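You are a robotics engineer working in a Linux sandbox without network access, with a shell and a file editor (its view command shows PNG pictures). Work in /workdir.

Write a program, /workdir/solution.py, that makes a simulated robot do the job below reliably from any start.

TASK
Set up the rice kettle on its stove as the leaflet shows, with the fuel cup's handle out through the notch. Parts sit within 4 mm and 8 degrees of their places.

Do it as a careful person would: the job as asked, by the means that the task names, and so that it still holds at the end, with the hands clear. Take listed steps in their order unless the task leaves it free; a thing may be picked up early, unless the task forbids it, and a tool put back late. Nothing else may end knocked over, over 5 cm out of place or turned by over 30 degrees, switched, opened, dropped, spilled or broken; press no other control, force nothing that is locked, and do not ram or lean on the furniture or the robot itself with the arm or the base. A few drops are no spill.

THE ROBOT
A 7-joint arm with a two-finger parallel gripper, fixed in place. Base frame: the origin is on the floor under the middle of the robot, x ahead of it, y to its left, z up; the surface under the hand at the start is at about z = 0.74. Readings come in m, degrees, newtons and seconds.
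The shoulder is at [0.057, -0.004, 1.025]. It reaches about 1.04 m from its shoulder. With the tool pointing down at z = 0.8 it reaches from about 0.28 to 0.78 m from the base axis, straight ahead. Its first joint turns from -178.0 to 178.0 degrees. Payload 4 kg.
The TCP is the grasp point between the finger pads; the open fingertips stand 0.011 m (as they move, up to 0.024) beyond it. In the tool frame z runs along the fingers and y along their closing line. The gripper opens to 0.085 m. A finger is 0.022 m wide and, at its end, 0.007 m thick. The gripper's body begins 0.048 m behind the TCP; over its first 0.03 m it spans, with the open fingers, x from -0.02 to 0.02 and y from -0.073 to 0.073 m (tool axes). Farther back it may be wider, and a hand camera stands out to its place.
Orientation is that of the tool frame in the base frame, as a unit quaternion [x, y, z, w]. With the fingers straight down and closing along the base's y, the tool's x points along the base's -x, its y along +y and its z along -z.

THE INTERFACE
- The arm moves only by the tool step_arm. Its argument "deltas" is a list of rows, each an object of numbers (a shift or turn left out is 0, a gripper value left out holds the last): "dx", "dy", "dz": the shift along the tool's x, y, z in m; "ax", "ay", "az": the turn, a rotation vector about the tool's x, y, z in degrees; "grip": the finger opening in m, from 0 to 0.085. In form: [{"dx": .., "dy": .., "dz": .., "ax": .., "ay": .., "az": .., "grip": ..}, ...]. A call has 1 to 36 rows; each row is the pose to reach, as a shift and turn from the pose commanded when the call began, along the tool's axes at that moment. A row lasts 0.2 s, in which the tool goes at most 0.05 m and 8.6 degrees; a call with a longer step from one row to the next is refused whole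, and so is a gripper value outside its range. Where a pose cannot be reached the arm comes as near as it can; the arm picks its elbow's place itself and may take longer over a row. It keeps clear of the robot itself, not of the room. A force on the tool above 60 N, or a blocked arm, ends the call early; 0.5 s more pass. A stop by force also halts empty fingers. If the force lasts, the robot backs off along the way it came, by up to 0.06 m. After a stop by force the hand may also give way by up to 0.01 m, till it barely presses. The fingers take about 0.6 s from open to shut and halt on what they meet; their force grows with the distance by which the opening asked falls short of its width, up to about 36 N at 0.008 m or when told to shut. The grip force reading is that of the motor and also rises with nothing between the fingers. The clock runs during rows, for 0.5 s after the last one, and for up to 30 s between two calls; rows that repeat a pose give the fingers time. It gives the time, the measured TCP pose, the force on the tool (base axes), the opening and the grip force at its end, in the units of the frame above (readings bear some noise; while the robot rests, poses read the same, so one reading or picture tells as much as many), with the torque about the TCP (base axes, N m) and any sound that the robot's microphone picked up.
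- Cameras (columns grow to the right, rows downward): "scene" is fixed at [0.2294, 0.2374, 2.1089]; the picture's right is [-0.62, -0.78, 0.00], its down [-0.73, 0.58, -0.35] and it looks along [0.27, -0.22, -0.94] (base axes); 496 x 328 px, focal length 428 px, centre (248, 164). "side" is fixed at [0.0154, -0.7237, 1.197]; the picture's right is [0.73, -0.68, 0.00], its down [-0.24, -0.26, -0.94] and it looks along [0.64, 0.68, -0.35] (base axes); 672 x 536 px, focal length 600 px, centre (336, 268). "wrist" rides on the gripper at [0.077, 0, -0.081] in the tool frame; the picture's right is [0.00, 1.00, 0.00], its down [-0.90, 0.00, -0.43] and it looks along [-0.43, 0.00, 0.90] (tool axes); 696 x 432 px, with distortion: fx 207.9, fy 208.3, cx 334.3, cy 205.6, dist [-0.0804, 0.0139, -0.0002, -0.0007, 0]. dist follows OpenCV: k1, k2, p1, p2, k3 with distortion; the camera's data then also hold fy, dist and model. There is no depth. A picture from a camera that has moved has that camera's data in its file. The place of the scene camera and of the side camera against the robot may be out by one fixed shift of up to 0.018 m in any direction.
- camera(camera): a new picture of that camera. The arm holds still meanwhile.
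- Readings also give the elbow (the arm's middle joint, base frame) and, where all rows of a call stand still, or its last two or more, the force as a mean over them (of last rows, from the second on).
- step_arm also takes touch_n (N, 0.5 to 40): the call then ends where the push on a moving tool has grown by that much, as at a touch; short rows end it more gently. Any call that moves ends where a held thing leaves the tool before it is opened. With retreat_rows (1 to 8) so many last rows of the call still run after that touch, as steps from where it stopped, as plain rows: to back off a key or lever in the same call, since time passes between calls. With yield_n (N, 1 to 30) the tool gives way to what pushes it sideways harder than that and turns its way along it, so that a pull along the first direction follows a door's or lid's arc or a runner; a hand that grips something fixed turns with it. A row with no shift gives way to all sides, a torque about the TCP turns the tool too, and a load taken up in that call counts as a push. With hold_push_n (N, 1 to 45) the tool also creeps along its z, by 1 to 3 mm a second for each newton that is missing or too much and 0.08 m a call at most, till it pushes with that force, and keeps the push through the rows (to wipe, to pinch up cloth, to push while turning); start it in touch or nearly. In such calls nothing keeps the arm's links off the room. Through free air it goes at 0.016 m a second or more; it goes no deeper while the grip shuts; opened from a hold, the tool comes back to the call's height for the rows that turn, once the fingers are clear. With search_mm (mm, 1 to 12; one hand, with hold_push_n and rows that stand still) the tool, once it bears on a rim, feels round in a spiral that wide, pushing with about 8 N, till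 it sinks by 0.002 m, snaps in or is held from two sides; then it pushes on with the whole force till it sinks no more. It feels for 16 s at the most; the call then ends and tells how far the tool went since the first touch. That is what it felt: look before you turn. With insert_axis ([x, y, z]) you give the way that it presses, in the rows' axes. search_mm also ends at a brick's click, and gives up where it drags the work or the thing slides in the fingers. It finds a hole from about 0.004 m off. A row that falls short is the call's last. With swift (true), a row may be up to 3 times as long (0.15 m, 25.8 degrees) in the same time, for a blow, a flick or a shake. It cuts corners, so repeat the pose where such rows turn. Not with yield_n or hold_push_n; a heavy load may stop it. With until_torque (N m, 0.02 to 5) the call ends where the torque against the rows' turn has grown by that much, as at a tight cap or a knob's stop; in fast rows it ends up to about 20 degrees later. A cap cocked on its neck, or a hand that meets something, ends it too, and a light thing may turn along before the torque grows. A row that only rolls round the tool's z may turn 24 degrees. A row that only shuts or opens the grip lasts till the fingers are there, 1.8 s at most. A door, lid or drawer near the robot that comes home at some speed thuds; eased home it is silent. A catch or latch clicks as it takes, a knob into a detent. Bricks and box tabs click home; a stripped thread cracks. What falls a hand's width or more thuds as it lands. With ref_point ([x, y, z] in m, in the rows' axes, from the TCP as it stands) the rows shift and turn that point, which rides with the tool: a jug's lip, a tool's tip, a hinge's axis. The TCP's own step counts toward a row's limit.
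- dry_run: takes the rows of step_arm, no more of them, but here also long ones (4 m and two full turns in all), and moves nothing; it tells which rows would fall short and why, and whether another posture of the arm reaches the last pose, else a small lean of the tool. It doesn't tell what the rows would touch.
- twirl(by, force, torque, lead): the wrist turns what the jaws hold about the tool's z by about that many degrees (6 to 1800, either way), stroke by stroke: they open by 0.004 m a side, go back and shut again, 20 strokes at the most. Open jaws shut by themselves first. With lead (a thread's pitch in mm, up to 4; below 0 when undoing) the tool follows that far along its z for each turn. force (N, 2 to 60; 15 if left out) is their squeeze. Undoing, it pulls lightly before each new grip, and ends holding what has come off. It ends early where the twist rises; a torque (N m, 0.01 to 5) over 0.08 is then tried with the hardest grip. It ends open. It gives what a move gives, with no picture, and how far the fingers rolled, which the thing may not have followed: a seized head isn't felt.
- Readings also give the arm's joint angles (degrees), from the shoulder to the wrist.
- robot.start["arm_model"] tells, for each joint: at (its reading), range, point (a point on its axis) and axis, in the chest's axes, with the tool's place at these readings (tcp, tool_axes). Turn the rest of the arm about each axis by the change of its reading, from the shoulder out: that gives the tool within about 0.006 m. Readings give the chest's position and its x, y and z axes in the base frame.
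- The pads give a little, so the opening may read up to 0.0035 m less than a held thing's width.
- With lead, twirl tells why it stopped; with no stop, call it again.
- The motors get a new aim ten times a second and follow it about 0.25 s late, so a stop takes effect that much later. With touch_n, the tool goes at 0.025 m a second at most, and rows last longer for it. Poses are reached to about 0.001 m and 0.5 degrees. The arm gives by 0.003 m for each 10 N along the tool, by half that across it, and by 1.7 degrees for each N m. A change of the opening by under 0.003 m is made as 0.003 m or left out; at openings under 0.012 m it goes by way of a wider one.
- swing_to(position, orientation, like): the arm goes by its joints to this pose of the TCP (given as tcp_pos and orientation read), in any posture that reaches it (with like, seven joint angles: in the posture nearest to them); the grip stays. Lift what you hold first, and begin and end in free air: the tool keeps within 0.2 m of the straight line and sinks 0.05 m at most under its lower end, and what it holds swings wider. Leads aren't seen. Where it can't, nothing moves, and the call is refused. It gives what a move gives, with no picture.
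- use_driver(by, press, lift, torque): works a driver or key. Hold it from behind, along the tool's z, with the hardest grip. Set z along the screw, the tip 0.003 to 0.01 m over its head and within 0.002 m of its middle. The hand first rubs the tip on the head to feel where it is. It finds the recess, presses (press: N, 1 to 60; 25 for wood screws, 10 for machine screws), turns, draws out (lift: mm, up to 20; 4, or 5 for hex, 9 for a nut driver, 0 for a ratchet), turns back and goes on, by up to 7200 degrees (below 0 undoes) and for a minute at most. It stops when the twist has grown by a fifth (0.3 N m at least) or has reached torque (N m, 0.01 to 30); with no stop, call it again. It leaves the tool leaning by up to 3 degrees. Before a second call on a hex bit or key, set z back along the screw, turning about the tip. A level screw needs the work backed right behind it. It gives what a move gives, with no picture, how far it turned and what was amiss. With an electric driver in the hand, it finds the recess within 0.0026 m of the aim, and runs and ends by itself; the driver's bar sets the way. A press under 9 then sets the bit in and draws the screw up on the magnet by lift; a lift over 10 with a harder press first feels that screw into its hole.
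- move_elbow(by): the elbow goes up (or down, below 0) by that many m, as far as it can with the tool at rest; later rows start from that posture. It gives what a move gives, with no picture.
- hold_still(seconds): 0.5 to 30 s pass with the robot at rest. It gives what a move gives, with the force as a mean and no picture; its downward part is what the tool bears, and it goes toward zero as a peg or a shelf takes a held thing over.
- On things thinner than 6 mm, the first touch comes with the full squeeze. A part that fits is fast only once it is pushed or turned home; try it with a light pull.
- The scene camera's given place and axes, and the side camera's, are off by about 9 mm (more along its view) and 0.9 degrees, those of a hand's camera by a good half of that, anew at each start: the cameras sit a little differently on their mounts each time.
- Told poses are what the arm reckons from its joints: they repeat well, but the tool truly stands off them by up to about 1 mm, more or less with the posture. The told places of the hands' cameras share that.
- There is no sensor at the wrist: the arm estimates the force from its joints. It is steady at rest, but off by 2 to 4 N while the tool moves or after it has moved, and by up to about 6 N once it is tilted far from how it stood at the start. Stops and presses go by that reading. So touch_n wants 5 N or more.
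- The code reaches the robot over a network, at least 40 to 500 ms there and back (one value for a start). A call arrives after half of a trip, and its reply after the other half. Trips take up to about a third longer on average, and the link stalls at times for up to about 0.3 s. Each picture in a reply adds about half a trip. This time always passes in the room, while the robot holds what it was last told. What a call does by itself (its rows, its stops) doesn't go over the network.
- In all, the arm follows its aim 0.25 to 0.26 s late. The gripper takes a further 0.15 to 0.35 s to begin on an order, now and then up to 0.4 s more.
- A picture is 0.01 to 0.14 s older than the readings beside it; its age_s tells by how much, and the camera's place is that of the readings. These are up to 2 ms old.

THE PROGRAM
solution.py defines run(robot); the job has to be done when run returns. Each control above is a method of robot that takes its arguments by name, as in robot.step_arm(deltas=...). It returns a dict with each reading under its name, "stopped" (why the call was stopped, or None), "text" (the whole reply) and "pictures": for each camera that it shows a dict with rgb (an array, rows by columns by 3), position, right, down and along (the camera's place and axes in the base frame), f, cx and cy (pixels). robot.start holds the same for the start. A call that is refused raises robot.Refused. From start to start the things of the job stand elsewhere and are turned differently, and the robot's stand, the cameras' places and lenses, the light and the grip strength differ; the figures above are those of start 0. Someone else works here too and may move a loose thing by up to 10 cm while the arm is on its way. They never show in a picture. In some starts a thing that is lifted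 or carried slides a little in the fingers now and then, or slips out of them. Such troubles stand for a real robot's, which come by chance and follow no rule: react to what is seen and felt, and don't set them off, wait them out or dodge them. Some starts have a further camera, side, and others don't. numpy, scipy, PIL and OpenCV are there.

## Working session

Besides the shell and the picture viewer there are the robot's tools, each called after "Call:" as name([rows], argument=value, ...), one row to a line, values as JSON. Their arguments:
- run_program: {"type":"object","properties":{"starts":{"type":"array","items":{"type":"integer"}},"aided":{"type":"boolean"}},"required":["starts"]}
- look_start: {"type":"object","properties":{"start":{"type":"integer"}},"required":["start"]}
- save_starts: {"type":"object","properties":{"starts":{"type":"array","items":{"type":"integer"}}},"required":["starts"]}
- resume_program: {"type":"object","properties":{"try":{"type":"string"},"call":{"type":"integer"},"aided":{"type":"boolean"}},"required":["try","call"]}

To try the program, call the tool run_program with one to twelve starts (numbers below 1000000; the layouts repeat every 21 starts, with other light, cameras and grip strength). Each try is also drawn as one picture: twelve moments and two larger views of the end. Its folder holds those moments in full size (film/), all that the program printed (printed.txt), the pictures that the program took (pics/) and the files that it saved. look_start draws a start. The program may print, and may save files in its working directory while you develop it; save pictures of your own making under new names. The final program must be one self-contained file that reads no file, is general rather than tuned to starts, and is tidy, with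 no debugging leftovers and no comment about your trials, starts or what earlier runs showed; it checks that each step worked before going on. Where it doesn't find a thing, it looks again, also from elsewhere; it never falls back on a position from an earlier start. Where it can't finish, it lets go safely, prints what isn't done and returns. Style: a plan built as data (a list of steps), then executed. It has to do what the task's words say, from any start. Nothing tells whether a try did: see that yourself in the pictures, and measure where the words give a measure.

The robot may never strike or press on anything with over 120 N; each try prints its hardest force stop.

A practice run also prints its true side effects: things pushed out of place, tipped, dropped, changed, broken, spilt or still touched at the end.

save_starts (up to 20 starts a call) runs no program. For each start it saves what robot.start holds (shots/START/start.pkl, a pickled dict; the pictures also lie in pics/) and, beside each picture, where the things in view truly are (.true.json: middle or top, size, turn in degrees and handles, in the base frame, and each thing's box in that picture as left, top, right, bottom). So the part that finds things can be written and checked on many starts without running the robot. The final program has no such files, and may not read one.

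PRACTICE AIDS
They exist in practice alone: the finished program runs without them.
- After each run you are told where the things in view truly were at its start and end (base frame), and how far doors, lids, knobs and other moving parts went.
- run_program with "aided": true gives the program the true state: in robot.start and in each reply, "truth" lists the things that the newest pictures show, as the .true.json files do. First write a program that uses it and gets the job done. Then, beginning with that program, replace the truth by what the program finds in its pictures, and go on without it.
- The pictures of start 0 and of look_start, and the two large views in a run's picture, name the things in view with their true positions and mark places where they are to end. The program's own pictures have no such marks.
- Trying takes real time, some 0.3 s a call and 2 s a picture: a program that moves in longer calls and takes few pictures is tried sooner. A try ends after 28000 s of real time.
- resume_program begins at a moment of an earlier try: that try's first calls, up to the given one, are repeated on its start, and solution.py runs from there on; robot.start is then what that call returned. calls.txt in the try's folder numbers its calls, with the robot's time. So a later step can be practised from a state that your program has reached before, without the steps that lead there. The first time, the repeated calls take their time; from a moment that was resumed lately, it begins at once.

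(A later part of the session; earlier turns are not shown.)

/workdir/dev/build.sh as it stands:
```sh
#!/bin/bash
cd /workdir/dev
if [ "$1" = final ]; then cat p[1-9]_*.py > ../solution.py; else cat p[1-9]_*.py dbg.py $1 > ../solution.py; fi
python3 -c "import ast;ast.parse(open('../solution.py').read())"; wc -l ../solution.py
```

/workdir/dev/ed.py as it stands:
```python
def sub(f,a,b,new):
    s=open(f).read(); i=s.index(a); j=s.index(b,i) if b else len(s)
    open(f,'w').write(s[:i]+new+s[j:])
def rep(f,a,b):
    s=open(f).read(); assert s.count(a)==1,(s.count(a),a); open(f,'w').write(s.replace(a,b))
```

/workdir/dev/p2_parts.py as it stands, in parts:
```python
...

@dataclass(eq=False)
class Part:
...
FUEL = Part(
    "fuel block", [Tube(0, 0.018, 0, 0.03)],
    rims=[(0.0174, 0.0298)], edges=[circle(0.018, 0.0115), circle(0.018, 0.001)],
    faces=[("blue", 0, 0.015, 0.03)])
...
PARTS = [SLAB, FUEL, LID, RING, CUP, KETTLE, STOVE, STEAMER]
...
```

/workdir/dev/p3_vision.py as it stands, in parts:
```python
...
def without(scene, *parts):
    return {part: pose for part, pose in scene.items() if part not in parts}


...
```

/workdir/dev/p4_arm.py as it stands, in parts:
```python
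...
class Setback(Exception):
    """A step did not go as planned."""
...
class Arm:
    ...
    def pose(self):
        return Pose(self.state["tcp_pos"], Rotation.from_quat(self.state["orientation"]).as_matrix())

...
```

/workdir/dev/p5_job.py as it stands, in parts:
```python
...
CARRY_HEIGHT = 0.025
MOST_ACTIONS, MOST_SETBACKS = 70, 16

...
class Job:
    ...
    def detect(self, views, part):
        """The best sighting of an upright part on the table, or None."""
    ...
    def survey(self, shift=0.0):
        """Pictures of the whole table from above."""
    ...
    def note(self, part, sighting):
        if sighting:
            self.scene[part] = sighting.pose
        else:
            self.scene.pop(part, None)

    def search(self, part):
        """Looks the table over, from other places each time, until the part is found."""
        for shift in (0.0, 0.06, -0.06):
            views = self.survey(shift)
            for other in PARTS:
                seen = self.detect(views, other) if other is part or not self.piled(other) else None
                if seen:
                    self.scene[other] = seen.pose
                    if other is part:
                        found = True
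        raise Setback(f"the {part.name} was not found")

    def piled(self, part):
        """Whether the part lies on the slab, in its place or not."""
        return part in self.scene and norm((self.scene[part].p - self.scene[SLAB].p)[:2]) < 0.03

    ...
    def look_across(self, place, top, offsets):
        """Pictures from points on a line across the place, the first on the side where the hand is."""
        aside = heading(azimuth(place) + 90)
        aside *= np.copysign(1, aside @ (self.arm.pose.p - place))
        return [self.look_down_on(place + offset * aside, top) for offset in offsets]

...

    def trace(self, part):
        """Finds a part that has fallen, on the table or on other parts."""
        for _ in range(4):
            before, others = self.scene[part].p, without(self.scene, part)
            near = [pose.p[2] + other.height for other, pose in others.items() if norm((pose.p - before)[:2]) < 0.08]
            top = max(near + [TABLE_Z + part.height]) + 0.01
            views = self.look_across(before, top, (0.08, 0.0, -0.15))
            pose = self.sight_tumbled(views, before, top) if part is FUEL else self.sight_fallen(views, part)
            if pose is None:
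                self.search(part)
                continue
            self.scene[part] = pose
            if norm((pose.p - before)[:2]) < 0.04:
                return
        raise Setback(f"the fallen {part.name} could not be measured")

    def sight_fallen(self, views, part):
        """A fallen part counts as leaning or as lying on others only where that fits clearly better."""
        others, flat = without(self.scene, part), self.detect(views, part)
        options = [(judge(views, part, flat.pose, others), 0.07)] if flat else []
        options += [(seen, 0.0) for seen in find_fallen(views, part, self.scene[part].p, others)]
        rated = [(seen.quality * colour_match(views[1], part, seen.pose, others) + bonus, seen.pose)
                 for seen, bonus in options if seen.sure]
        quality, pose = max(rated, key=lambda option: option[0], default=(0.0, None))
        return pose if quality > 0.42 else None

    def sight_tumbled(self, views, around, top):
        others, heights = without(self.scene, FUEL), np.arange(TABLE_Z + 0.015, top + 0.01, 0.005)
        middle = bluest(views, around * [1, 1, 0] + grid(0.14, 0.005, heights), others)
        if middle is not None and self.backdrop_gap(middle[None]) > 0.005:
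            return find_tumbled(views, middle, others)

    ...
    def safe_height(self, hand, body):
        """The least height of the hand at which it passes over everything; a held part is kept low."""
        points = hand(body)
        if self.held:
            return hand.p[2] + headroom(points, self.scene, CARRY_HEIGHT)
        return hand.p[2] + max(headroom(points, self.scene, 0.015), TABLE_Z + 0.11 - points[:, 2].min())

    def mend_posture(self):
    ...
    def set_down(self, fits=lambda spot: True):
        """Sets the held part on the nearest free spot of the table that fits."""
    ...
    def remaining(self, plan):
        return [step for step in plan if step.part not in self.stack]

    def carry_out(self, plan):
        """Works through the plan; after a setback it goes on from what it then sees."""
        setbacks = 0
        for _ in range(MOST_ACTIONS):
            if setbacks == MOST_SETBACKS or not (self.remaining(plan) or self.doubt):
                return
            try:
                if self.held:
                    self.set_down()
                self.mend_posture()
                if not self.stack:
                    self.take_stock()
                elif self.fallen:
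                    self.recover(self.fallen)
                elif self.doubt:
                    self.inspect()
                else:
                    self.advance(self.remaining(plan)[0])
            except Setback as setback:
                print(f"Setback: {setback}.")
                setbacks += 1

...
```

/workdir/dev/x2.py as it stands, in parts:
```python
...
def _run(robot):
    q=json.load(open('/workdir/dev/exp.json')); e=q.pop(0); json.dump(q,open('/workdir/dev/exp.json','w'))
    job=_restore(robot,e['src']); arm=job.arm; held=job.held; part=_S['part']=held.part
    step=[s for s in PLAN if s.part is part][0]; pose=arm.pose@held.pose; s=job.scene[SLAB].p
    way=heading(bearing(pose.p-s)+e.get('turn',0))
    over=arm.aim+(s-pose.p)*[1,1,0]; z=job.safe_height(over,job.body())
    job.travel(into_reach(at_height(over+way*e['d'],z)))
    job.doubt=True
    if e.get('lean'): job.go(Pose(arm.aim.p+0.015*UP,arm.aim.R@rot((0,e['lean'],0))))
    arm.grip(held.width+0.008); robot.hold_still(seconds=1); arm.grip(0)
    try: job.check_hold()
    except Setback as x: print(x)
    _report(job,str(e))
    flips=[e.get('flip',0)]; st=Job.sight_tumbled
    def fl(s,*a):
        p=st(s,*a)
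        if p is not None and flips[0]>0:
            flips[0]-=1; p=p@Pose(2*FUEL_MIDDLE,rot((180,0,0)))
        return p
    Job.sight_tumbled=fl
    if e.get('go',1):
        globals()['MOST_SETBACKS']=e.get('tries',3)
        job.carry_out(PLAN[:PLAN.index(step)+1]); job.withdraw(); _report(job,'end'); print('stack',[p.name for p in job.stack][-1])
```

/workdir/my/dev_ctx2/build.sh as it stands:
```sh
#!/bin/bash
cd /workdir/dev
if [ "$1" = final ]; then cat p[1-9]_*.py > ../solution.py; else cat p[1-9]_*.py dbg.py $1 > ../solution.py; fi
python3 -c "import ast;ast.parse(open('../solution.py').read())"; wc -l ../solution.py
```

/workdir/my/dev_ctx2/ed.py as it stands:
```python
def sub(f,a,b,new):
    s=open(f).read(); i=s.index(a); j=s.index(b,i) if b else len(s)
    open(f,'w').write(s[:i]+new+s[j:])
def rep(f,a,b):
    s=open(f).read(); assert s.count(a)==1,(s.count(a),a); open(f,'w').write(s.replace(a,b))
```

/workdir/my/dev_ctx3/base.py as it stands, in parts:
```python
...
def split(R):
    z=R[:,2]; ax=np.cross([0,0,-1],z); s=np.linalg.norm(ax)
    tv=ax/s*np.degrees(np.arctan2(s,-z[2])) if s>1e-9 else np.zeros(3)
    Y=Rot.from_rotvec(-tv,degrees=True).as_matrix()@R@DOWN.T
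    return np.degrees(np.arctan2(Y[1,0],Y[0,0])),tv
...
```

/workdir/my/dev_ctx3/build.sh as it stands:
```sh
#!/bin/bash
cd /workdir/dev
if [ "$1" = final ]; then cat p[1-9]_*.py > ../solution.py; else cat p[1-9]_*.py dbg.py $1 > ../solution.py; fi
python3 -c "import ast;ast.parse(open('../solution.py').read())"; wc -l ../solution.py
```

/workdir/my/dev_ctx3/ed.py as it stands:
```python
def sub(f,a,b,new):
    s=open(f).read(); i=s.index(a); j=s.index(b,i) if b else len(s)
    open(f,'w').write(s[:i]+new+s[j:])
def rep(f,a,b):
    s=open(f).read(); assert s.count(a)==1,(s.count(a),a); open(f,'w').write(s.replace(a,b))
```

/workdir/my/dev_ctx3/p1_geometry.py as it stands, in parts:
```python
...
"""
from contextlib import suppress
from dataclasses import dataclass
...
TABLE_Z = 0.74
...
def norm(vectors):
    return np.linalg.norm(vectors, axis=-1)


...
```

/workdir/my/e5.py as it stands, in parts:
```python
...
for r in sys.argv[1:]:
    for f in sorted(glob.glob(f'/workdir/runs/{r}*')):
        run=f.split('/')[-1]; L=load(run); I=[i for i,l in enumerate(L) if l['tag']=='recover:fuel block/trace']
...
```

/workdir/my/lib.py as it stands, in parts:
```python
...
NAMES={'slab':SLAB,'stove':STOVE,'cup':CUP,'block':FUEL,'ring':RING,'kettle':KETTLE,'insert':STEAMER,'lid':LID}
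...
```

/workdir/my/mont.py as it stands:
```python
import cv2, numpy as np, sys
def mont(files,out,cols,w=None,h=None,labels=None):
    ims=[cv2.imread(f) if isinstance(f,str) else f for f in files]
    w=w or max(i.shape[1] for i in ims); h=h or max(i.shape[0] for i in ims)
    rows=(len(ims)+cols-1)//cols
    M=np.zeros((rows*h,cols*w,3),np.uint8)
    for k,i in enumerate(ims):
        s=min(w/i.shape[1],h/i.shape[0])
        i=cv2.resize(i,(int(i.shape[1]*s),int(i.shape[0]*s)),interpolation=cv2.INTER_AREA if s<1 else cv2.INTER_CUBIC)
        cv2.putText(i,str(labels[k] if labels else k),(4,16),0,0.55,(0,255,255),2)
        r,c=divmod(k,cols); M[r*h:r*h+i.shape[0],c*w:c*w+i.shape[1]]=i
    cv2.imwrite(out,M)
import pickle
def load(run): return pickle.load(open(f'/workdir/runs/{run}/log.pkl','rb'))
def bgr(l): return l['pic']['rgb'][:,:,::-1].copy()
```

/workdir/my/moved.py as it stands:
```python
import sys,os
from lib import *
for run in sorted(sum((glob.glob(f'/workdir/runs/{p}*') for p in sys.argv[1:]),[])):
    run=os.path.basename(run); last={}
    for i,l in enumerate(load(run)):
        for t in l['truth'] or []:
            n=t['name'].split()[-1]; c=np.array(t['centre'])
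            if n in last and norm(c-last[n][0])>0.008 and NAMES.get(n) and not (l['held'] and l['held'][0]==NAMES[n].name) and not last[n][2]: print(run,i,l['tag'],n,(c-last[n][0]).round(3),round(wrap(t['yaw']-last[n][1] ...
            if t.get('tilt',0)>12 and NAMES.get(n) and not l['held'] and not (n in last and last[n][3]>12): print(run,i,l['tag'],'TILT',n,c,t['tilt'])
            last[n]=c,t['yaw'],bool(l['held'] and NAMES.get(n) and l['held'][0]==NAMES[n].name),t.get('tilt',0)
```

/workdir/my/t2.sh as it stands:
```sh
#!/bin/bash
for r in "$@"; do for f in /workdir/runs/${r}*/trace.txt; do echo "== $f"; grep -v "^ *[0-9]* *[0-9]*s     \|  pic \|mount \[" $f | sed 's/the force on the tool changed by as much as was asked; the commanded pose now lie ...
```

```bash
cd /workdir/dev; cat exp.json; python3 - <<'E'
from ed import *
J='p5_job.py'
sub(J,'''            if pose is None:
                del self.scene[part]''','''        raise Setback(f"the fallen''','''            if pose is None:
                self.search(part)
                continue
            self.scene[part] = pose
            if norm((pose.p - before)[:2]) < 0.04:
                return
''')
sub(J,'''    def search(self, part):''','''    def piled''','''    def search(self, part):
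        """Looks the table over, from other places each time, until the part is found."""
        for shift in (0.0, 0.06, -0.06):
            views = self.survey(shift)
            for other in PARTS:
                seen = self.detect(views, other) if other is part or not self.piled(other) else None
                if seen:
                    self.scene[other] = seen.pose
                    if other is part:
                        found = True
        raise Setback(f"the {part.name} was not found")

''')
E
grep -n "def search" -A16 p5_job.py; grep -n "def detect" -A22 p5_job.py
```

```text
[]116:    def search(self, part):
117-        """Looks the table over, from other places each time, until the part is found."""
118-        for shift in (0.0, 0.06, -0.06):
119-            views = self.survey(shift)
120-            for other in PARTS:
121-                seen = self.detect(views, other) if other is part or not self.piled(other) else None
122-                if seen:
123-                    self.scene[other] = seen.pose
124-                    if other is part:
125-                        found = True
126-        raise Setback(f"the {part.name} was not found")
127-
128-    def piled(self, part):
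129-        """Whether the part lies on the slab, in its place or not."""
130-        return part in self.scene and norm((self.scene[part].p - self.scene[SLAB].p)[:2]) < 0.03
131-
132-    def look_down_on(self, place, top):
53:    def detect(self, views, part):
54-        """The best sighting of an upright part on the table, or None."""
55-        others, best = without(self.scene, part), (0.0, None)
56-        for view in views:
57-            for place in likely_places(view, part, TABLE_Z):
58-                if self.is_open_table(place, part.radius, others):
59-                    seen = find_near(view, part, Pose(place), others, 0.005)
60-                    seen.quality *= colour_match(view, part, seen.pose, others)
61-                    rank = seen.quality * min(seen.shown, 0.5) / (0.3 + norm(place - view.camera.p))
62-                    if seen.sure and rank > best[0]:
63-                        best = rank, seen
64-        return best[1]
65-
66-    def is_open_table(self, place, radius, scene):
67-        apart = all(norm((pose.p - place)[:2]) > 0.75 * (part.radius + radius) for part, pose in scene.items())
68-        return apart and self.backdrop_gap(place[None]) > 0.5 * radius
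69-
70-    def backdrop_gap(self, points):
71-        if self.leaflet is None:
72-            return 1.0
73-        local = self.leaflet.inverse(points)
74-        return min(box.distance(local).min() for box in BACKDROP)
75-
```

```bash
cd /workdir/dev; python3 - <<'E'
from ed import *
J='p5_job.py'
sub(J,'''    def search(self, part):''','''    def piled''','''    def search(self, part):
        """Looks the table over, from other places each time, until the part is found."""
        for shift in (0.0, 0.06, -0.06):
            views = self.survey(shift)
            self.scene = {other: pose for other, pose in without(self.scene, part).items() if self.piled(other)}
            for other in PARTS:
                if other not in self.scene:
                    self.note(other, self.detect(views, other))
            if part in self.scene:
                return
        raise Setback(f"the {part.name} was not found")

''')
sub(J,'''    def trace(self, part):''','''    def sight_fallen''','''    def trace(self, part):
        """Finds a part that has fallen, on the table or on other parts."""
        for _ in range(4):
            before, others = self.scene[part], without(self.scene, part)
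            near = [pose.p[2] + other.height for other, pose in others.items() if norm((pose.p - before.p)[:2]) < 0.08]
            top = max(near + [TABLE_Z + part.height]) + 0.01
            views = self.look_across(before.p, top, (0.08, 0.0, -0.15))
            pose = self.sight_tumbled(views, before.p, top) if part is FUEL else self.sight_fallen(views, part)
            if pose is None:
                try:
                    self.search(part)
                finally:
                    self.scene.setdefault(part, before)
                continue
            self.scene[part] = pose
            if norm((pose.p - before.p)[:2]) < 0.04:
                return
        raise Setback(f"the fallen {part.name} could not be measured")

''')
sub(J,'''        setbacks = 0
''','''            try:
                if self.held:
                    self.set_down()
                self.mend''','''        setbacks = Counter()
        for _ in range(MOST_ACTIONS):
            if not (self.remaining(plan) or self.doubt) or MOST_REPEATS in setbacks.values():
                return
''')
rep(J,"setbacks += 1","setbacks[str(setback)] += 1")
rep(J,"MOST_ACTIONS, MOST_SETBACKS = 70, 16","MOST_ACTIONS = 70\nMOST_REPEATS = 5  # of one and the same setback")
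rep('p1_geometry.py','from contextlib','from collections import Counter\nfrom contextlib')
rep('p2_parts.py','@dataclass(eq=False)','@dataclass(eq=False, repr=False)')
rep('x2.py',"globals()['MOST_SETBACKS']","globals()['MOST_REPEATS']")
import json
S='015_start22'
json.dump([dict(src=S,d=0.02,tries=2),dict(src=S,d=0.05,tries=2),dict(src=S,d=0.025,tries=2)],open('exp.json','w'))
E
./build.sh x2.py; sed -n '/def carry_out/,/def withdraw/p' p5_job.py
```

```text
1660 ../solution.py
    def carry_out(self, plan):
        """Works through the plan; after a setback it goes on from what it then sees."""
        setbacks = Counter()
        for _ in range(MOST_ACTIONS):
            if not (self.remaining(plan) or self.doubt) or MOST_REPEATS in setbacks.values():
                return
            try:
                if self.held:
                    self.set_down()
                self.mend_posture()
                if not self.stack:
                    self.take_stock()
                elif self.fallen:
                    self.recover(self.fallen)
                elif self.doubt:
                    self.inspect()
                else:
                    self.advance(self.remaining(plan)[0])
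            except Setback as setback:
                print(f"Setback: {setback}.")
                setbacks[str(setback)] += 1

    def withdraw(self):
```

Call:
resume_program(try="015_start22", call=177, aided=true)

```text
start 22: the program ran to its end; ended at 543 s after 82 calls; force stops 0; side effects: none; picture: runs/036_start22/film.png
truly, at the start (base frame, m): round stove slab middle [0.577, 0.066, 0.749], turned 3.0 degrees; clay stove middle [0.491, 0.268, 0.78], turned -72.0 degrees; iron fuel cup middle [0.518, 0.436, 0.753], turned 39.0 degrees; blue fuel block middle [0.431, -0.203, 0.755], turned 128.0 degrees; iron stove ring middle [0.734, 0.243, 0.749], turned -96.0 degrees; flanged rice kettle middle [0.545, -0.128, 0.776], turned -17.0 degrees; steamer insert middle [0.714, -0.358, 0.755], turned 58.0 degrees; wooden kettle lid middle [0.749, -0.099, 0.761], turned 176.0 degrees
truly, at the end (base frame, m): round stove slab middle [0.577, 0.066, 0.749], turned 3.0 degrees; clay stove middle [0.577, 0.066, 0.792], turned -91.0 degrees; iron fuel cup middle [0.542, 0.067, 0.773], turned -91.0 degrees; iron stove ring middle [0.577, 0.066, 0.833], turned -112.0 degrees; flanged rice kettle middle [0.579, 0.067, 0.848], turned 12.0 degrees; steamer insert middle [0.573, 0.08, 0.862], turned 65.0 degrees; wooden kettle lid middle [0.749, -0.099, 0.761], turned 176.0 degrees
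the steamer slipped out of the fingers
{'src': '015_start22', 'd': 0.02, 'tries': 2} {'steamer': 'r15 z122 t80'}
Setback: the steamer was not found.
Setback: the steamer was not found.
end {'steamer': 'r15 z122 t80'}
stack kettle
```

Call:
resume_program(try="015_start22", call=177, aided=true)

```text
start 22: the program ran to its end; ended at 544 s after 83 calls; force stops 0; side effects: none; picture: runs/037_start22/film.png
truly, at the start (base frame, m): round stove slab middle [0.577, 0.066, 0.749], turned 3.0 degrees; clay stove middle [0.491, 0.268, 0.78], turned -72.0 degrees; iron fuel cup middle [0.518, 0.436, 0.753], turned 39.0 degrees; blue fuel block middle [0.431, -0.203, 0.755], turned 128.0 degrees; iron stove ring middle [0.734, 0.243, 0.749], turned -96.0 degrees; flanged rice kettle middle [0.545, -0.128, 0.776], turned -17.0 degrees; steamer insert middle [0.714, -0.358, 0.755], turned 58.0 degrees; wooden kettle lid middle [0.749, -0.099, 0.761], turned 176.0 degrees
truly, at the end (base frame, m): round stove slab middle [0.577, 0.066, 0.749], turned 3.0 degrees; clay stove middle [0.577, 0.066, 0.792], turned -91.0 degrees; iron fuel cup middle [0.542, 0.067, 0.773], turned -91.0 degrees; iron stove ring middle [0.577, 0.066, 0.833], turned -112.0 degrees; flanged rice kettle middle [0.579, 0.067, 0.848], turned 12.0 degrees; steamer insert middle [0.683, -0.192, 0.756], turned -13.0 degrees; wooden kettle lid middle [0.749, -0.099, 0.761], turned 176.0 degrees
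the steamer slipped out of the fingers
{'src': '015_start22', 'd': 0.05, 'tries': 2} {'steamer': 'r279 z16 t142'}
Setback: the steamer was not found.
Setback: the steamer was not found.
end {'steamer': 'r279 z16 t142'}
stack kettle
```

Call:
resume_program(try="015_start22", call=202, aided=true)

```text
start 22: the program ran to its end; ended at 546 s after 62 calls; force stops 0; side effects: none; picture: runs/038_start22/film.png
truly, at the start (base frame, m): round stove slab middle [0.577, 0.066, 0.749], turned 3.0 degrees; clay stove middle [0.491, 0.268, 0.78], turned -72.0 degrees; iron fuel cup middle [0.518, 0.436, 0.753], turned 39.0 degrees; blue fuel block middle [0.431, -0.203, 0.755], turned 128.0 degrees; iron stove ring middle [0.734, 0.243, 0.749], turned -96.0 degrees; flanged rice kettle middle [0.545, -0.128, 0.776], turned -17.0 degrees; steamer insert middle [0.714, -0.358, 0.755], turned 58.0 degrees; wooden kettle lid middle [0.749, -0.099, 0.761], turned 176.0 degrees
truly, at the end (base frame, m): round stove slab middle [0.577, 0.066, 0.749], turned 3.0 degrees; clay stove middle [0.577, 0.066, 0.792], turned -92.0 degrees; iron fuel cup middle [0.542, 0.067, 0.773], turned -91.0 degrees; blue fuel block middle [0.579, 0.066, 0.783], turned 158.0 degrees; iron stove ring middle [0.577, 0.066, 0.833], turned -112.0 degrees; flanged rice kettle middle [0.579, 0.066, 0.848], turned 12.0 degrees; steamer insert middle [0.578, 0.066, 0.861], turned 88.0 degrees; wooden kettle lid middle [0.577, 0.066, 0.899], turned -91.0 degrees
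the lid slipped out of the fingers
{'src': '015_start22', 'd': 0.025, 'tries': 2} {'lid': 'r24 z165 t0'}
end {'lid': 'r1 z159 t0'}
stack lid
```

```bash
cd /workdir; my/t2.sh 036 037 038 | grep -v "refresh\|held\|stack True\|cpu" | head -60
```

```text
== /workdir/runs/036_start22/trace.txt
  6   372s {'src': '015_start22', 'd': 0.02, 'tries': 2} {'steamer': 'r15 z122 t80'}
 40   449s SETBACK search the steamer was not found
 79   538s SETBACK search the steamer was not found
 82   542s end {'steamer': 'r15 z122 t80'}
== /workdir/runs/037_start22/trace.txt
  6   372s {'src': '015_start22', 'd': 0.05, 'tries': 2} {'steamer': 'r279 z16 t142'}
 40   449s SETBACK search the steamer was not found
 80   538s SETBACK search the steamer was not found
 83   542s end {'steamer': 'r279 z16 t142'}
== /workdir/runs/038_start22/trace.txt
  6   422s {'src': '015_start22', 'd': 0.025, 'tries': 2} {'lid': 'r24 z165 t0'}
 12   433s trace lid [0.5964 0.0490 0.8846 y178.6 t0.4] mid [0.5964 0.0492 0.9056] [([0.596, 0.049, 0.905], 0)] q0.28 s0.72
 16   446s sits steamer True [0.5 0.5 1.2] tilt 1.3 turn 0.0 q0.00 s0.00  err [0.6 0.4 1. ]
 16   446s sits lid False [ 18.3 -17.    6.1] tilt 1.4 turn -0.3 q0.71 s0.71  err [ 0.4 -0.  -0. ] -0.6
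 23   462s pick lid J [-2, 36, -14, 75, 10, 70, 75] lean 2
 33   487s sits steamer True [0.5 0.5 1.2] tilt 1.3 turn 0.0 q0.53 s0.89  err [0.9 1.  1.1]
 35   493s locate lid [0.5957 -0.1916 0.7400 y178.3 t0.0] err [-0.3 -0.6 -0. ] 0.3 q0.72 s0.64
 44   510s pick lid J [-15, 48, 9, 78, -8, 54, -66] lean 0
 52   526s seated lid [-0.5  0.3  0.6] [-0.4, -1.1, 2.8]
 59   540s sits lid True [-0.6  0.2 -0. ] tilt 0.0 turn -0.0 q0.70 s0.71  err [ 0.3  0.4 -0.1] 0.2
 62   545s end {'lid': 'r1 z159 t0'}
```

```bash
cd /workdir/dev; ./build.sh; cat > ../my/chk.py <<'E'
# summary of dev runs: setbacks, mends, last truth
import sys,glob,re
from lib import *
for r in sys.argv[1:]:
  for d in sorted(glob.glob(f'/workdir/runs/{r}*')):
    T=open(d+'/trace.txt').read().split('\n'); L=load(d.split('/')[-1])
    sb=[re.sub(r'\s+',' ',l)[:90] for l in T if 'SETBACK' in l or 'Traceback' in l or (' sits ' in l and 'False' in l)]
    last={}
    for l in L:
        for t in l['truth'] or []: last[t['name'].split()[-1]]=t
    tl={k:t['tilt'] for k,t in last.items() if k in NAMES and t.get('tilt')}
    print(d.split('/')[-1],T[-2].split()[1:],'tilts',tl,open(d+'/printed.txt').read().strip().split('\n')[-1][:40]); [print('     ',s) for s in sb]
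E
```

```text
1621 ../solution.py
```

Call:
run_program(starts=[34,35,36,37,38,39,40,42,43,44,45,53], aided=true)

```text
start 34: the program ran to its end; ended at 384 s after 216 calls; force stops 0; side effects: none; picture: runs/039_start34/film.png
truly, at the start (base frame, m): round stove slab middle [0.517, -0.029, 0.749], turned 79.0 degrees; clay stove middle [0.544, 0.185, 0.78], turned -59.0 degrees; iron fuel cup middle [0.602, 0.341, 0.753], turned 61.0 degrees; blue fuel block middle [0.517, -0.339, 0.755], turned 174.0 degrees; iron stove ring middle [0.724, 0.088, 0.749], turned -177.0 degrees; flanged rice kettle middle [0.505, -0.234, 0.776], turned 175.0 degrees; steamer insert middle [0.7, -0.335, 0.755], turned 62.0 degrees; wooden kettle lid middle [0.701, -0.115, 0.761], turned 96.0 degrees; leaflet middle [0.931, 0.046, 0.873], turned -89.0 degrees
truly, at the end (base frame, m): round stove slab middle [0.517, -0.029, 0.749], turned 79.0 degrees; clay stove middle [0.518, -0.029, 0.792], turned -90.0 degrees; iron fuel cup middle [0.482, -0.029, 0.773], turned -90.0 degrees; blue fuel block middle [0.517, -0.03, 0.783], turned -154.0 degrees; iron stove ring middle [0.517, -0.028, 0.833], turned 167.0 degrees; flanged rice kettle middle [0.517, -0.029, 0.848], turned -168.0 degrees; steamer insert middle [0.518, -0.029, 0.861], turned 91.0 degrees; wooden kettle lid middle [0.516, -0.029, 0.899], turned 91.0 degrees
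The rice kettle is set up.

start 35: the program ran to its end; ended at 452 s after 232 calls; force stops 0; side effects: none; picture: runs/039_start35/film.png
truly, at the start (base frame, m): round stove slab middle [0.681, 0.067, 0.749], turned 1.0 degrees; clay stove middle [0.452, 0.102, 0.78], turned 87.0 degrees; iron fuel cup middle [0.643, 0.433, 0.753], turned 94.0 degrees; blue fuel block middle [0.538, -0.339, 0.755], turned 110.0 degrees; iron stove ring middle [0.629, 0.268, 0.749], turned -110.0 degrees; flanged rice kettle middle [0.562, -0.184, 0.776], turned 105.0 degrees; steamer insert middle [0.713, -0.349, 0.755], turned -180.0 degrees; wooden kettle lid middle [0.708, -0.168, 0.761], turned -5.0 degrees
truly, at the end (base frame, m): round stove slab middle [0.681, 0.067, 0.749], turned 1.0 degrees; clay stove middle [0.681, 0.067, 0.792], turned -92.0 degrees; iron fuel cup middle [0.646, 0.069, 0.773], turned -93.0 degrees; blue fuel block middle [0.681, 0.068, 0.783], turned 152.0 degrees; iron stove ring middle [0.681, 0.068, 0.833], turned -129.0 degrees; flanged rice kettle middle [0.681, 0.067, 0.848], turned 132.0 degrees; steamer insert middle [0.682, 0.067, 0.861], turned -138.0 degrees; wooden kettle lid middle [0.681, 0.069, 0.899], turned 87.0 degrees; leaflet middle [0.956, 0.072, 0.873], turned -91.0 degrees
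The rice kettle is set up.

start 36: the program ran to its end; ended at 474 s after 254 calls; force stops 0; side effects: none; picture: runs/039_start36/film.png
truly, at the start (base frame, m): round stove slab middle [0.565, 0.158, 0.749], turned 179.0 degrees; clay stove middle [0.436, 0.342, 0.78], turned 18.0 degrees; iron fuel cup middle [0.398, 0.508, 0.753], turned -162.0 degrees; blue fuel block middle [0.544, 0.003, 0.755], turned -116.0 degrees; iron stove ring middle [0.734, 0.406, 0.749], turned 94.0 degrees; flanged rice kettle middle [0.405, 0.031, 0.776], turned -86.0 degrees; steamer insert middle [0.518, -0.208, 0.755], turned 169.0 degrees; wooden kettle lid middle [0.712, -0.098, 0.761], turned 59.0 degrees
truly, at the end (base frame, m): round stove slab middle [0.565, 0.158, 0.749], turned 179.0 degrees; clay stove middle [0.565, 0.158, 0.792], turned -91.0 degrees; iron fuel cup middle [0.531, 0.159, 0.773], turned -91.0 degrees; blue fuel block middle [0.567, 0.158, 0.783], turned -102.0 degrees; iron stove ring middle [0.565, 0.157, 0.833], turned 75.0 degrees; flanged rice kettle middle [0.565, 0.158, 0.848], turned -70.0 degrees; steamer insert middle [0.565, 0.158, 0.861], turned -150.0 degrees; wooden kettle lid middle [0.565, 0.159, 0.899], turned 89.0 degrees
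Setback: the ring slipped out of the fingers.
Setback: the ring slipped out of the fingers.
The rice kettle is set up.

start 37: the program ran to its end; ended at 417 s after 227 calls; force stops 0; side effects: none; picture: runs/039_start37/film.png
truly, at the start (base frame, m): round stove slab middle [0.53, -0.035, 0.749], turned -90.0 degrees; clay stove middle [0.75, 0.009, 0.78], turned 2.0 degrees; iron fuel cup middle [0.607, 0.285, 0.753], turned -64.0 degrees; blue fuel block middle [0.507, -0.393, 0.755], turned -180.0 degrees; iron stove ring middle [0.55, 0.144, 0.749], turned -174.0 degrees; flanged rice kettle middle [0.496, -0.25, 0.776], turned 81.0 degrees; steamer insert middle [0.697, -0.431, 0.755], turned 85.0 degrees; wooden kettle lid middle [0.698, -0.235, 0.761], turned 44.0 degrees
truly, at the end (base frame, m): round stove slab middle [0.53, -0.035, 0.749], turned -90.0 degrees; clay stove middle [0.53, -0.035, 0.792], turned -91.0 degrees; iron fuel cup middle [0.495, -0.034, 0.773], turned -91.0 degrees; blue fuel block middle [0.531, -0.034, 0.783], turned -136.0 degrees; iron stove ring middle [0.53, -0.034, 0.833], turned 170.0 degrees; flanged rice kettle middle [0.531, -0.034, 0.848], turned 110.0 degrees; steamer insert middle [0.53, -0.035, 0.861], turned 115.0 degrees; wooden kettle lid middle [0.53, -0.035, 0.899], turned 89.0 degrees
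Setback: the fuel block slipped out of the fingers.
The rice kettle is set up.

start 38: the program ran to its end; ended at 428 s after 216 calls; force stops 0; side effects: none; picture: runs/039_start38/film.png
truly, at the start (base frame, m): round stove slab middle [0.502, 0.103, 0.749], turned 179.0 degrees; clay stove middle [0.455, 0.282, 0.78], turned -73.0 degrees; iron fuel cup middle [0.615, 0.277, 0.753], turned 29.0 degrees; blue fuel block middle [0.785, -0.045, 0.755], turned 102.0 degrees; iron stove ring middle [0.731, 0.102, 0.749], turned -32.0 degrees; flanged rice kettle middle [0.458, -0.122, 0.776], turned -9.0 degrees; steamer insert middle [0.667, -0.228, 0.755], turned -69.0 degrees; wooden kettle lid middle [0.625, -0.077, 0.761], turned 33.0 degrees
truly, at the end (base frame, m): round stove slab middle [0.502, 0.103, 0.749], turned 179.0 degrees; clay stove middle [0.503, 0.103, 0.792], turned -91.0 degrees; iron fuel cup middle [0.467, 0.103, 0.773], turned -91.0 degrees; blue fuel block middle [0.503, 0.104, 0.783], turned 115.0 degrees; iron stove ring middle [0.502, 0.102, 0.833], turned -23.0 degrees; flanged rice kettle middle [0.502, 0.104, 0.848], turned 17.0 degrees; steamer insert middle [0.503, 0.104, 0.861], turned -40.0 degrees; wooden kettle lid middle [0.501, 0.104, 0.899], turned 89.0 degrees
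The rice kettle is set up.

start 39: the program ran to its end; ended at 513 s after 250 calls; force stops 0; side effects: none; picture: runs/039_start39/film.png
truly, at the start (base frame, m): round stove slab middle [0.433, -0.185, 0.749], turned 124.0 degrees; clay stove middle [0.633, 0.124, 0.78], turned 85.0 degrees; iron fuel cup middle [0.517, -0.031, 0.753], turned 84.0 degrees; blue fuel block middle [0.585, -0.268, 0.755], turned -69.0 degrees; iron stove ring middle [0.566, 0.313, 0.749], turned 11.0 degrees; flanged rice kettle middle [0.762, -0.015, 0.776], turned 87.0 degrees; steamer insert middle [0.823, -0.4, 0.755], turned -168.0 degrees; wooden kettle lid middle [0.729, -0.279, 0.761], turned 175.0 degrees
truly, at the end (base frame, m): round stove slab middle [0.433, -0.185, 0.749], turned 124.0 degrees; clay stove middle [0.433, -0.186, 0.792], turned -89.0 degrees; iron fuel cup middle [0.399, -0.186, 0.773], turned -89.0 degrees; blue fuel block middle [0.434, -0.185, 0.783], turned -69.0 degrees; iron stove ring middle [0.434, -0.186, 0.833], turned -53.0 degrees; flanged rice kettle middle [0.433, -0.185, 0.848], turned 68.0 degrees; steamer insert middle [0.432, -0.186, 0.861], turned -151.0 degrees; wooden kettle lid middle [0.433, -0.186, 0.899], turned 91.0 degrees
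The rice kettle is set up.

start 40: the program ran to its end; ended at 505 s after 289 calls; force stops 0; side effects: none; picture: runs/039_start40/film.png
truly, at the start (base frame, m): round stove slab middle [0.708, -0.106, 0.749], turned -4.0 degrees; clay stove middle [0.47, -0.01, 0.78], turned 129.0 degrees; iron fuel cup middle [0.549, 0.175, 0.753], turned -170.0 degrees; blue fuel block middle [0.741, -0.479, 0.755], turned -72.0 degrees; iron stove ring middle [0.734, 0.149, 0.749], turned -120.0 degrees; flanged rice kettle middle [0.507, -0.213, 0.776], turned 87.0 degrees; steamer insert middle [0.541, -0.457, 0.755], turned -83.0 degrees; wooden kettle lid middle [0.707, -0.303, 0.761], turned -134.0 degrees
truly, at the end (base frame, m): round stove slab middle [0.708, -0.106, 0.749], turned -4.0 degrees; clay stove middle [0.708, -0.106, 0.792], turned -84.0 degrees; iron fuel cup middle [0.674, -0.11, 0.773], turned -84.0 degrees; blue fuel block middle [0.709, -0.107, 0.783], turned -39.0 degrees; iron stove ring middle [0.708, -0.107, 0.833], turned -148.0 degrees; flanged rice kettle middle [0.707, -0.105, 0.848], turned 108.0 degrees; steamer insert middle [0.708, -0.104, 0.861], turned -40.0 degrees; wooden kettle lid middle [0.707, -0.106, 0.899], turned -84.0 degrees; leaflet middle [0.994, -0.128, 0.873], turned -86.0 degrees
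Setback: the fingers did not close on the fuel cup.
Setback: the steamer slipped out of the fingers.
The rice kettle is set up.

start 42: the program ran to its end; ended at 426 s after 237 calls; force stops 0; side effects: none; picture: runs/039_start42/film.png
truly, at the start (base frame, m): round stove slab middle [0.535, 0.011, 0.749], turned -85.0 degrees; clay stove middle [0.555, 0.176, 0.78], turned -87.0 degrees; iron fuel cup middle [0.618, 0.315, 0.753], turned 109.0 degrees; blue fuel block middle [0.52, -0.262, 0.755], turned -5.0 degrees; iron stove ring middle [0.723, 0.17, 0.749], turned -60.0 degrees; flanged rice kettle middle [0.484, -0.162, 0.776], turned -173.0 degrees; steamer insert middle [0.754, -0.395, 0.755], turned 27.0 degrees; wooden kettle lid middle [0.673, -0.199, 0.761], turned 142.0 degrees
truly, at the end (base frame, m): round stove slab middle [0.535, 0.011, 0.749], turned -85.0 degrees; clay stove middle [0.535, 0.011, 0.792], turned -90.0 degrees; iron fuel cup middle [0.501, 0.011, 0.773], turned -89.0 degrees; iron stove ring middle [0.535, 0.011, 0.833], turned -75.0 degrees; flanged rice kettle middle [0.536, 0.011, 0.848], turned -144.0 degrees; steamer insert middle [0.535, 0.011, 0.861], turned 59.0 degrees; wooden kettle lid middle [0.536, 0.011, 0.899], turned 91.0 degrees
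The rice kettle is set up.

start 43: the program ran to its end; ended at 458 s after 218 calls; force stops 0; side effects: none; picture: runs/039_start43/film.png
truly, at the start (base frame, m): round stove slab middle [0.577, 0.066, 0.749], turned 3.0 degrees; clay stove middle [0.491, 0.268, 0.78], turned -72.0 degrees; iron fuel cup middle [0.518, 0.436, 0.753], turned 39.0 degrees; blue fuel block middle [0.431, -0.203, 0.755], turned 128.0 degrees; iron stove ring middle [0.734, 0.243, 0.749], turned -96.0 degrees; flanged rice kettle middle [0.545, -0.128, 0.776], turned -17.0 degrees; steamer insert middle [0.714, -0.358, 0.755], turned 58.0 degrees; wooden kettle lid middle [0.749, -0.099, 0.761], turned 176.0 degrees
truly, at the end (base frame, m): round stove slab middle [0.577, 0.066, 0.749], turned 3.0 degrees; clay stove middle [0.578, 0.066, 0.792], turned -93.0 degrees; iron fuel cup middle [0.544, 0.068, 0.773], turned -93.0 degrees; blue fuel block middle [0.58, 0.067, 0.783], turned 170.0 degrees; iron stove ring middle [0.577, 0.066, 0.833], turned -114.0 degrees; flanged rice kettle middle [0.579, 0.067, 0.848], turned 11.0 degrees; steamer insert middle [0.579, 0.067, 0.861], turned 87.0 degrees; wooden kettle lid middle [0.578, 0.068, 0.899], turned -93.0 degrees
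The rice kettle is set up.

start 44: the program ran to its end; ended at 435 s after 245 calls; force stops 0; side effects: none; picture: runs/039_start44/film.png
truly, at the start (base frame, m): round stove slab middle [0.584, 0.029, 0.749], turned -74.0 degrees; clay stove middle [0.373, 0.266, 0.78], turned -12.0 degrees; iron fuel cup middle [0.669, 0.48, 0.753], turned 174.0 degrees; blue fuel block middle [0.722, -0.112, 0.755], turned -67.0 degrees; iron stove ring middle [0.699, 0.267, 0.749], turned 39.0 degrees; flanged rice kettle middle [0.457, -0.17, 0.776], turned 108.0 degrees; steamer insert middle [0.707, -0.288, 0.755], turned 157.0 degrees; wooden kettle lid middle [0.76, 0.084, 0.761], turned -178.0 degrees
truly, at the end (base frame, m): round stove slab middle [0.584, 0.029, 0.749], turned -74.0 degrees; clay stove middle [0.584, 0.03, 0.792], turned -90.0 degrees; iron fuel cup middle [0.549, 0.03, 0.773], turned -90.0 degrees; blue fuel block middle [0.584, 0.03, 0.783], turned -50.0 degrees; iron stove ring middle [0.585, 0.029, 0.833], turned 14.0 degrees; flanged rice kettle middle [0.584, 0.03, 0.848], turned 135.0 degrees; steamer insert middle [0.584, 0.03, 0.861], turned -172.0 degrees; wooden kettle lid middle [0.583, 0.029, 0.899], turned 90.0 degrees
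Setback: the fingers did not close on the fuel block.
The rice kettle is set up.

start 45: the program ran to its end; ended at 479 s after 260 calls; force stops 0; side effects: none; picture: runs/039_start45/film.png
truly, at the start (base frame, m): round stove slab middle [0.44, 0.129, 0.749], turned 118.0 degrees; clay stove middle [0.669, 0.151, 0.78], turned -150.0 degrees; iron fuel cup middle [0.566, 0.377, 0.753], turned -96.0 degrees; blue fuel block middle [0.602, -0.415, 0.755], turned 74.0 degrees; iron stove ring middle [0.731, 0.333, 0.749], turned 73.0 degrees; flanged rice kettle middle [0.496, -0.11, 0.776], turned -91.0 degrees; steamer insert middle [0.683, -0.261, 0.755], turned -95.0 degrees; wooden kettle lid middle [0.738, -0.061, 0.761], turned -47.0 degrees
truly, at the end (base frame, m): round stove slab middle [0.44, 0.129, 0.749], turned 118.0 degrees; clay stove middle [0.44, 0.13, 0.792], turned -90.0 degrees; iron fuel cup middle [0.405, 0.129, 0.773], turned -88.0 degrees; blue fuel block middle [0.44, 0.13, 0.783], turned 117.0 degrees; iron stove ring middle [0.439, 0.13, 0.833], turned 67.0 degrees; flanged rice kettle middle [0.439, 0.13, 0.848], turned -59.0 degrees; steamer insert middle [0.44, 0.13, 0.861], turned -51.0 degrees; wooden kettle lid middle [0.439, 0.13, 0.899], turned -89.0 degrees
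Setback: the fuel block slipped out of the fingers.
Setback: the fuel block slipped out of the fingers.
The rice kettle is set up.

start 53: the program ran to its end; ended at 668 s after 315 calls; force stops 0; side effects: none; picture: runs/039_start53/film.png
truly, at the start (base frame, m): round stove slab middle [0.517, -0.038, 0.749], turned 91.0 degrees; clay stove middle [0.342, 0.029, 0.78], turned 27.0 degrees; iron fuel cup middle [0.737, 0.211, 0.753], turned 150.0 degrees; blue fuel block middle [0.78, -0.325, 0.755], turned -105.0 degrees; iron stove ring middle [0.742, 0.062, 0.749], turned -96.0 degrees; flanged rice kettle middle [0.471, -0.258, 0.776], turned 65.0 degrees; steamer insert middle [0.585, -0.469, 0.755], turned -45.0 degrees; wooden kettle lid middle [0.737, -0.222, 0.761], turned -98.0 degrees
truly, at the end (base frame, m): round stove slab middle [0.517, -0.038, 0.749], turned 91.0 degrees; clay stove middle [0.517, -0.039, 0.792], turned -88.0 degrees; iron fuel cup middle [0.483, -0.04, 0.773], turned -88.0 degrees; blue fuel block middle [0.519, -0.038, 0.783], turned -73.0 degrees; iron stove ring middle [0.516, -0.038, 0.833], turned -110.0 degrees; flanged rice kettle middle [0.517, -0.037, 0.848], turned 92.0 degrees; steamer insert middle [0.518, -0.038, 0.861], turned -2.0 degrees; wooden kettle lid middle [0.517, -0.037, 0.899], turned -88.0 degrees
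Setback: the ring slipped out of the fingers.
Setback: the lid slipped out of the fingers.
Setback: the lid slipped out of the fingers.
Setback: the lid slipped out of the fingers.
The rice kettle is set up.
```

```bash
cd /workdir/my; python3 chk.py 039; python3 moved.py 039 | head -40; grep -h " trace " ../runs/039*/trace.txt | grep -v pic | cut -c1-170
```

```text
039_start34 ['384s', 'cpu', '38'] tilts {} The rice kettle is set up.
039_start35 ['451s', 'cpu', '39'] tilts {} The rice kettle is set up.
039_start36 ['474s', 'cpu', '48'] tilts {} The rice kettle is set up.
      114 226s SETBACK set_down the ring slipped out of the fingers
      142 274s SETBACK pick the ring slipped out of the fingers
039_start37 ['417s', 'cpu', '46'] tilts {} The rice kettle is set up.
       78 154s SETBACK pick the fuel block slipped out of the fingers
039_start38 ['428s', 'cpu', '37'] tilts {} The rice kettle is set up.
039_start39 ['512s', 'cpu', '39'] tilts {} The rice kettle is set up.
039_start40 ['505s', 'cpu', '48'] tilts {} The rice kettle is set up.
       56 114s SETBACK pick the fingers did not close on the fuel cup
      186 332s SETBACK pick the steamer slipped out of the fingers
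039_start42 ['426s', 'cpu', '38'] tilts {} The rice kettle is set up.
039_start43 ['458s', 'cpu', '37'] tilts {} The rice kettle is set up.
039_start44 ['435s', 'cpu', '39'] tilts {} The rice kettle is set up.
       97 187s SETBACK pick the fingers did not close on the fuel block
039_start45 ['479s', 'cpu', '60'] tilts {} The rice kettle is set up.
       89 171s SETBACK seat the fuel block slipped out of the fingers
      112 216s SETBACK seat the fuel block slipped out of the fingers
039_start53 ['668s', 'cpu', '74'] tilts {} The rice kettle is set up.
      138 297s SETBACK seat the ring slipped out of the fingers
      231 479s SETBACK pick the lid slipped out of the fingers
      264 552s SETBACK seat the lid slipped out of the fingers
      281 593s SETBACK seat the lid slipped out of the fingers
039_start40 17 advance:fuel cup/locate cup [ 0.028 -0.057  0.001] -1 tilt 0
039_start44 27 advance:fuel block/locate block [0.059 0.014 0.   ] 2 tilt 0
039_start45 24 advance:fuel block/locate kettle [ 0.092 -0.033  0.   ] 1 tilt 0
132   255s trace ring [0.6554 0.4058 0.7400 y-0.2 t0.0] mid [0.6554 0.4058 0.749 ] [([0.655, 0.406, 0.749], 0)] q0.74 s0.73
151   288s trace ring [0.6558 0.4041 0.7400 y-0.3 t0.0] mid [0.6558 0.4041 0.749 ] [([0.656, 0.404, 0.749], 0)] q0.23 s0.73
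 84   162s trace fuel block [0.5060 -0.3935 0.7400 y0.0 t0.0] mid [ 0.506  -0.3935  0.755 ] [([0.507, -0.394, 0.755], 0)] q0.71 s0.63
192   339s trace steamer [0.5391 -0.4569 0.7400 y-1.6 t0.0] mid [ 0.5391 -0.4569  0.755 ] [([0.541, -0.458, 0.755], 0)] q0.26 s0.98
101   192s trace fuel block [0.5582 -0.2696 0.7400 y0.0 t0.0] mid [ 0.5582 -0.2696  0.755 ] [([0.559, -0.269, 0.755], 0)] q0.72 s0.64
118   225s trace fuel block [0.5664 -0.2748 0.7400 y0.0 t0.0] mid [ 0.5664 -0.2748  0.755 ] [([0.567, -0.274, 0.755], 0)] q0.71 s0.65
147   311s trace ring [0.7286 0.0606 0.7400 y1.3 t0.0] mid [0.7286 0.0606 0.749 ] [([0.729, 0.06, 0.749], 0)] q0.22 s0.66
237   490s trace lid [0.7358 -0.2217 0.7400 y171.8 t0.0] mid [ 0.7358 -0.2217  0.761 ] [([0.737, -0.222, 0.761], 0)] q0.30 s0.73
270   562s trace lid [0.6747 -0.1572 0.7400 y171.1 t0.0] mid [ 0.6747 -0.1572  0.761 ] [([0.675, -0.158, 0.761], 0)] q0.20 s0.36
288   605s trace lid [0.6803 -0.1576 0.7400 y170.0 t0.0] mid [ 0.6803 -0.1576  0.761 ] [([0.681, -0.159, 0.761], 0)] q0.21 s0.45
```

```bash
cd /workdir/my; python3 - <<'E'
from lib import *
L=load('039_start45')
for i,l in enumerate(L[:45]):
    k=[t['centre'] for t in l['truth'] if 'kettle' in t['name'] and 'lid' not in t['name']]
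    print(i,l['n'],round(l['last']['time']),l['tag'][:34],np.round(l['last']['tcp_pos'],2),k,np.round(l['scene'].get('kettle',[[0]])[0],3)) if i<3 or i>6 else 0
E
cat moved.py
```

```text
0 3 6 take_stock/survey [0.48 0.44 1.06] [[0.496, -0.11, 0.776]] [0]
1 5 9 take_stock/survey [0.52 0.16 1.06] [[0.496, -0.11, 0.776]] [0]
2 7 12 take_stock/survey [ 0.5  -0.1   1.06] [[0.496, -0.11, 0.776]] [0]
7 19 39 take_stock/calibrate_on [0.44 0.14 0.91] [[0.496, -0.11, 0.776]] [0]
8 21 53 advance:stove/locate [0.61 0.14 0.91] [[0.496, -0.11, 0.776]] [ 0.496 -0.11   0.74 ]
9 23 57 advance:stove/pick [0.69 0.1  0.88] [[0.496, -0.11, 0.776]] [ 0.496 -0.11   0.74 ]
10 28 65 advance:stove/pick [0.69 0.1  0.84] [[0.496, -0.11, 0.776]] [ 0.496 -0.11   0.74 ]
11 30 69 advance:stove/seat [0.62 0.14 0.86] [[0.496, -0.11, 0.776]] [ 0.496 -0.11   0.74 ]
12 33 73 advance:stove/seat [0.49 0.13 0.85] [[0.496, -0.11, 0.776]] [ 0.496 -0.11   0.74 ]
13 39 82 advance:stove/seat [0.62 0.14 0.86] [[0.496, -0.11, 0.776]] [ 0.496 -0.11   0.74 ]
14 42 86 advance:stove/seat [0.49 0.13 0.85] [[0.496, -0.11, 0.776]] [ 0.496 -0.11   0.74 ]
15 50 102 inspect [0.41 0.05 0.92] [[0.496, -0.11, 0.776]] [ 0.496 -0.11   0.74 ]
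16 52 104 inspect [0.38 0.11 0.92] [[0.496, -0.11, 0.776]] [ 0.496 -0.11   0.74 ]
17 55 110 advance:fuel cup/locate [0.55 0.34 0.86] [[0.496, -0.11, 0.776]] [ 0.496 -0.11   0.74 ]
18 58 116 advance:fuel cup/pick [0.52 0.38 0.84] [[0.496, -0.11, 0.776]] [ 0.496 -0.11   0.74 ]
19 63 123 advance:fuel cup/pick [0.52 0.38 0.8 ] [[0.496, -0.11, 0.776]] [ 0.496 -0.11   0.74 ]
20 65 126 advance:fuel cup/seat [0.43 0.24 0.88] [[0.496, -0.11, 0.776]] [ 0.496 -0.11   0.74 ]
21 68 130 advance:fuel cup/seat [0.36 0.13 0.88] [[0.496, -0.11, 0.776]] [ 0.496 -0.11   0.74 ]
22 76 147 inspect [0.36 0.17 0.92] [[0.496, -0.11, 0.776]] [ 0.496 -0.11   0.74 ]
23 78 149 inspect [0.38 0.11 0.92] [[0.496, -0.11, 0.776]] [ 0.496 -0.11   0.74 ]
24 80 155 advance:fuel block/locate [ 0.55 -0.38  0.86] [[0.588, -0.143, 0.776]] [ 0.496 -0.11   0.74 ]
25 83 160 advance:fuel block/pick [ 0.6  -0.42  0.86] [[0.588, -0.143, 0.776]] [ 0.496 -0.11   0.74 ]
26 88 168 advance:fuel block/pick [ 0.6  -0.41  0.81] [[0.588, -0.143, 0.776]] [ 0.496 -0.11   0.74 ]
27 91 175 recover:fuel block/trace [ 0.52 -0.13  0.87] [[0.588, -0.143, 0.776]] [ 0.496 -0.11   0.74 ]
28 93 177 recover:fuel block/trace [ 0.49 -0.19  0.87] [[0.588, -0.143, 0.776]] [ 0.496 -0.11   0.74 ]
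29 95 179 recover:fuel block/trace [ 0.44 -0.32  0.87] [[0.588, -0.143, 0.776]] [ 0.496 -0.11   0.74 ]
30 97 187 recover:fuel block/trace [ 0.47 -0.3   0.87] [[0.588, -0.143, 0.776]] [ 0.496 -0.11   0.74 ]
31 99 189 recover:fuel block/trace [ 0.51 -0.24  0.87] [[0.588, -0.143, 0.776]] [ 0.496 -0.11   0.74 ]
32 101 192 recover:fuel block/trace [ 0.57 -0.12  0.87] [[0.588, -0.143, 0.776]] [ 0.496 -0.11   0.74 ]
33 103 200 advance:fuel block/locate [ 0.5  -0.24  0.86] [[0.588, -0.143, 0.776]] [ 0.496 -0.11   0.74 ]
34 106 206 advance:fuel block/pick [ 0.56 -0.27  0.86] [[0.588, -0.143, 0.776]] [ 0.496 -0.11   0.74 ]
35 111 214 advance:fuel block/pick [ 0.56 -0.27  0.81] [[0.588, -0.143, 0.776]] [ 0.496 -0.11   0.74 ]
36 114 220 recover:fuel block/trace [ 0.47 -0.29  0.87] [[0.588, -0.143, 0.776]] [ 0.496 -0.11   0.74 ]
37 116 222 recover:fuel block/trace [ 0.5  -0.22  0.87] [[0.588, -0.143, 0.776]] [ 0.496 -0.11   0.74 ]
38 118 225 recover:fuel block/trace [ 0.56 -0.1   0.87] [[0.588, -0.143, 0.776]] [ 0.496 -0.11   0.74 ]
39 120 233 advance:fuel block/locate [ 0.51 -0.25  0.86] [[0.588, -0.143, 0.776]] [ 0.496 -0.11   0.74 ]
40 124 239 advance:fuel block/pick [ 0.57 -0.27  0.86] [[0.588, -0.143, 0.776]] [ 0.496 -0.11   0.74 ]
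41 129 247 advance:fuel block/pick [ 0.57 -0.27  0.81] [[0.588, -0.143, 0.776]] [ 0.496 -0.11   0.74 ]
42 132 252 advance:fuel block/seat [0.48 0.   0.84] [[0.588, -0.143, 0.776]] [ 0.496 -0.11   0.74 ]
43 135 257 advance:fuel block/seat [0.44 0.13 0.84] [[0.588, -0.143, 0.776]] [ 0.496 -0.11   0.74 ]
44 143 271 inspect [0.41 0.05 0.92] [[0.588, -0.143, 0.776]] [ 0.496 -0.11   0.74 ]
import sys,os
from lib import *
for run in sorted(sum((glob.glob(f'/workdir/runs/{p}*') for p in sys.argv[1:]),[])):
    run=os.path.basename(run); last={}
    for i,l in enumerate(load(run)):
        for t in l['truth'] or []:
            n=t['name'].split()[-1]; c=np.array(t['centre'])
            if n in last and norm(c-last[n][0])>0.008 and NAMES.get(n) and not (l['held'] and l['held'][0]==NAMES[n].name) and not last[n][2]: print(run,i,l['tag'],n,(c-last[n][0]).round(3),round(wrap(t['yaw']-last[n][1])),'tilt',t.get('tilt'))
            if t.get('tilt',0)>12 and NAMES.get(n) and not l['held'] and not (n in last and last[n][3]>12): print(run,i,l['tag'],'TILT',n,c,t['tilt'])
            last[n]=c,t['yaw'],bool(l['held'] and NAMES.get(n) and l['held'][0]==NAMES[n].name),t.get('tilt',0)
```

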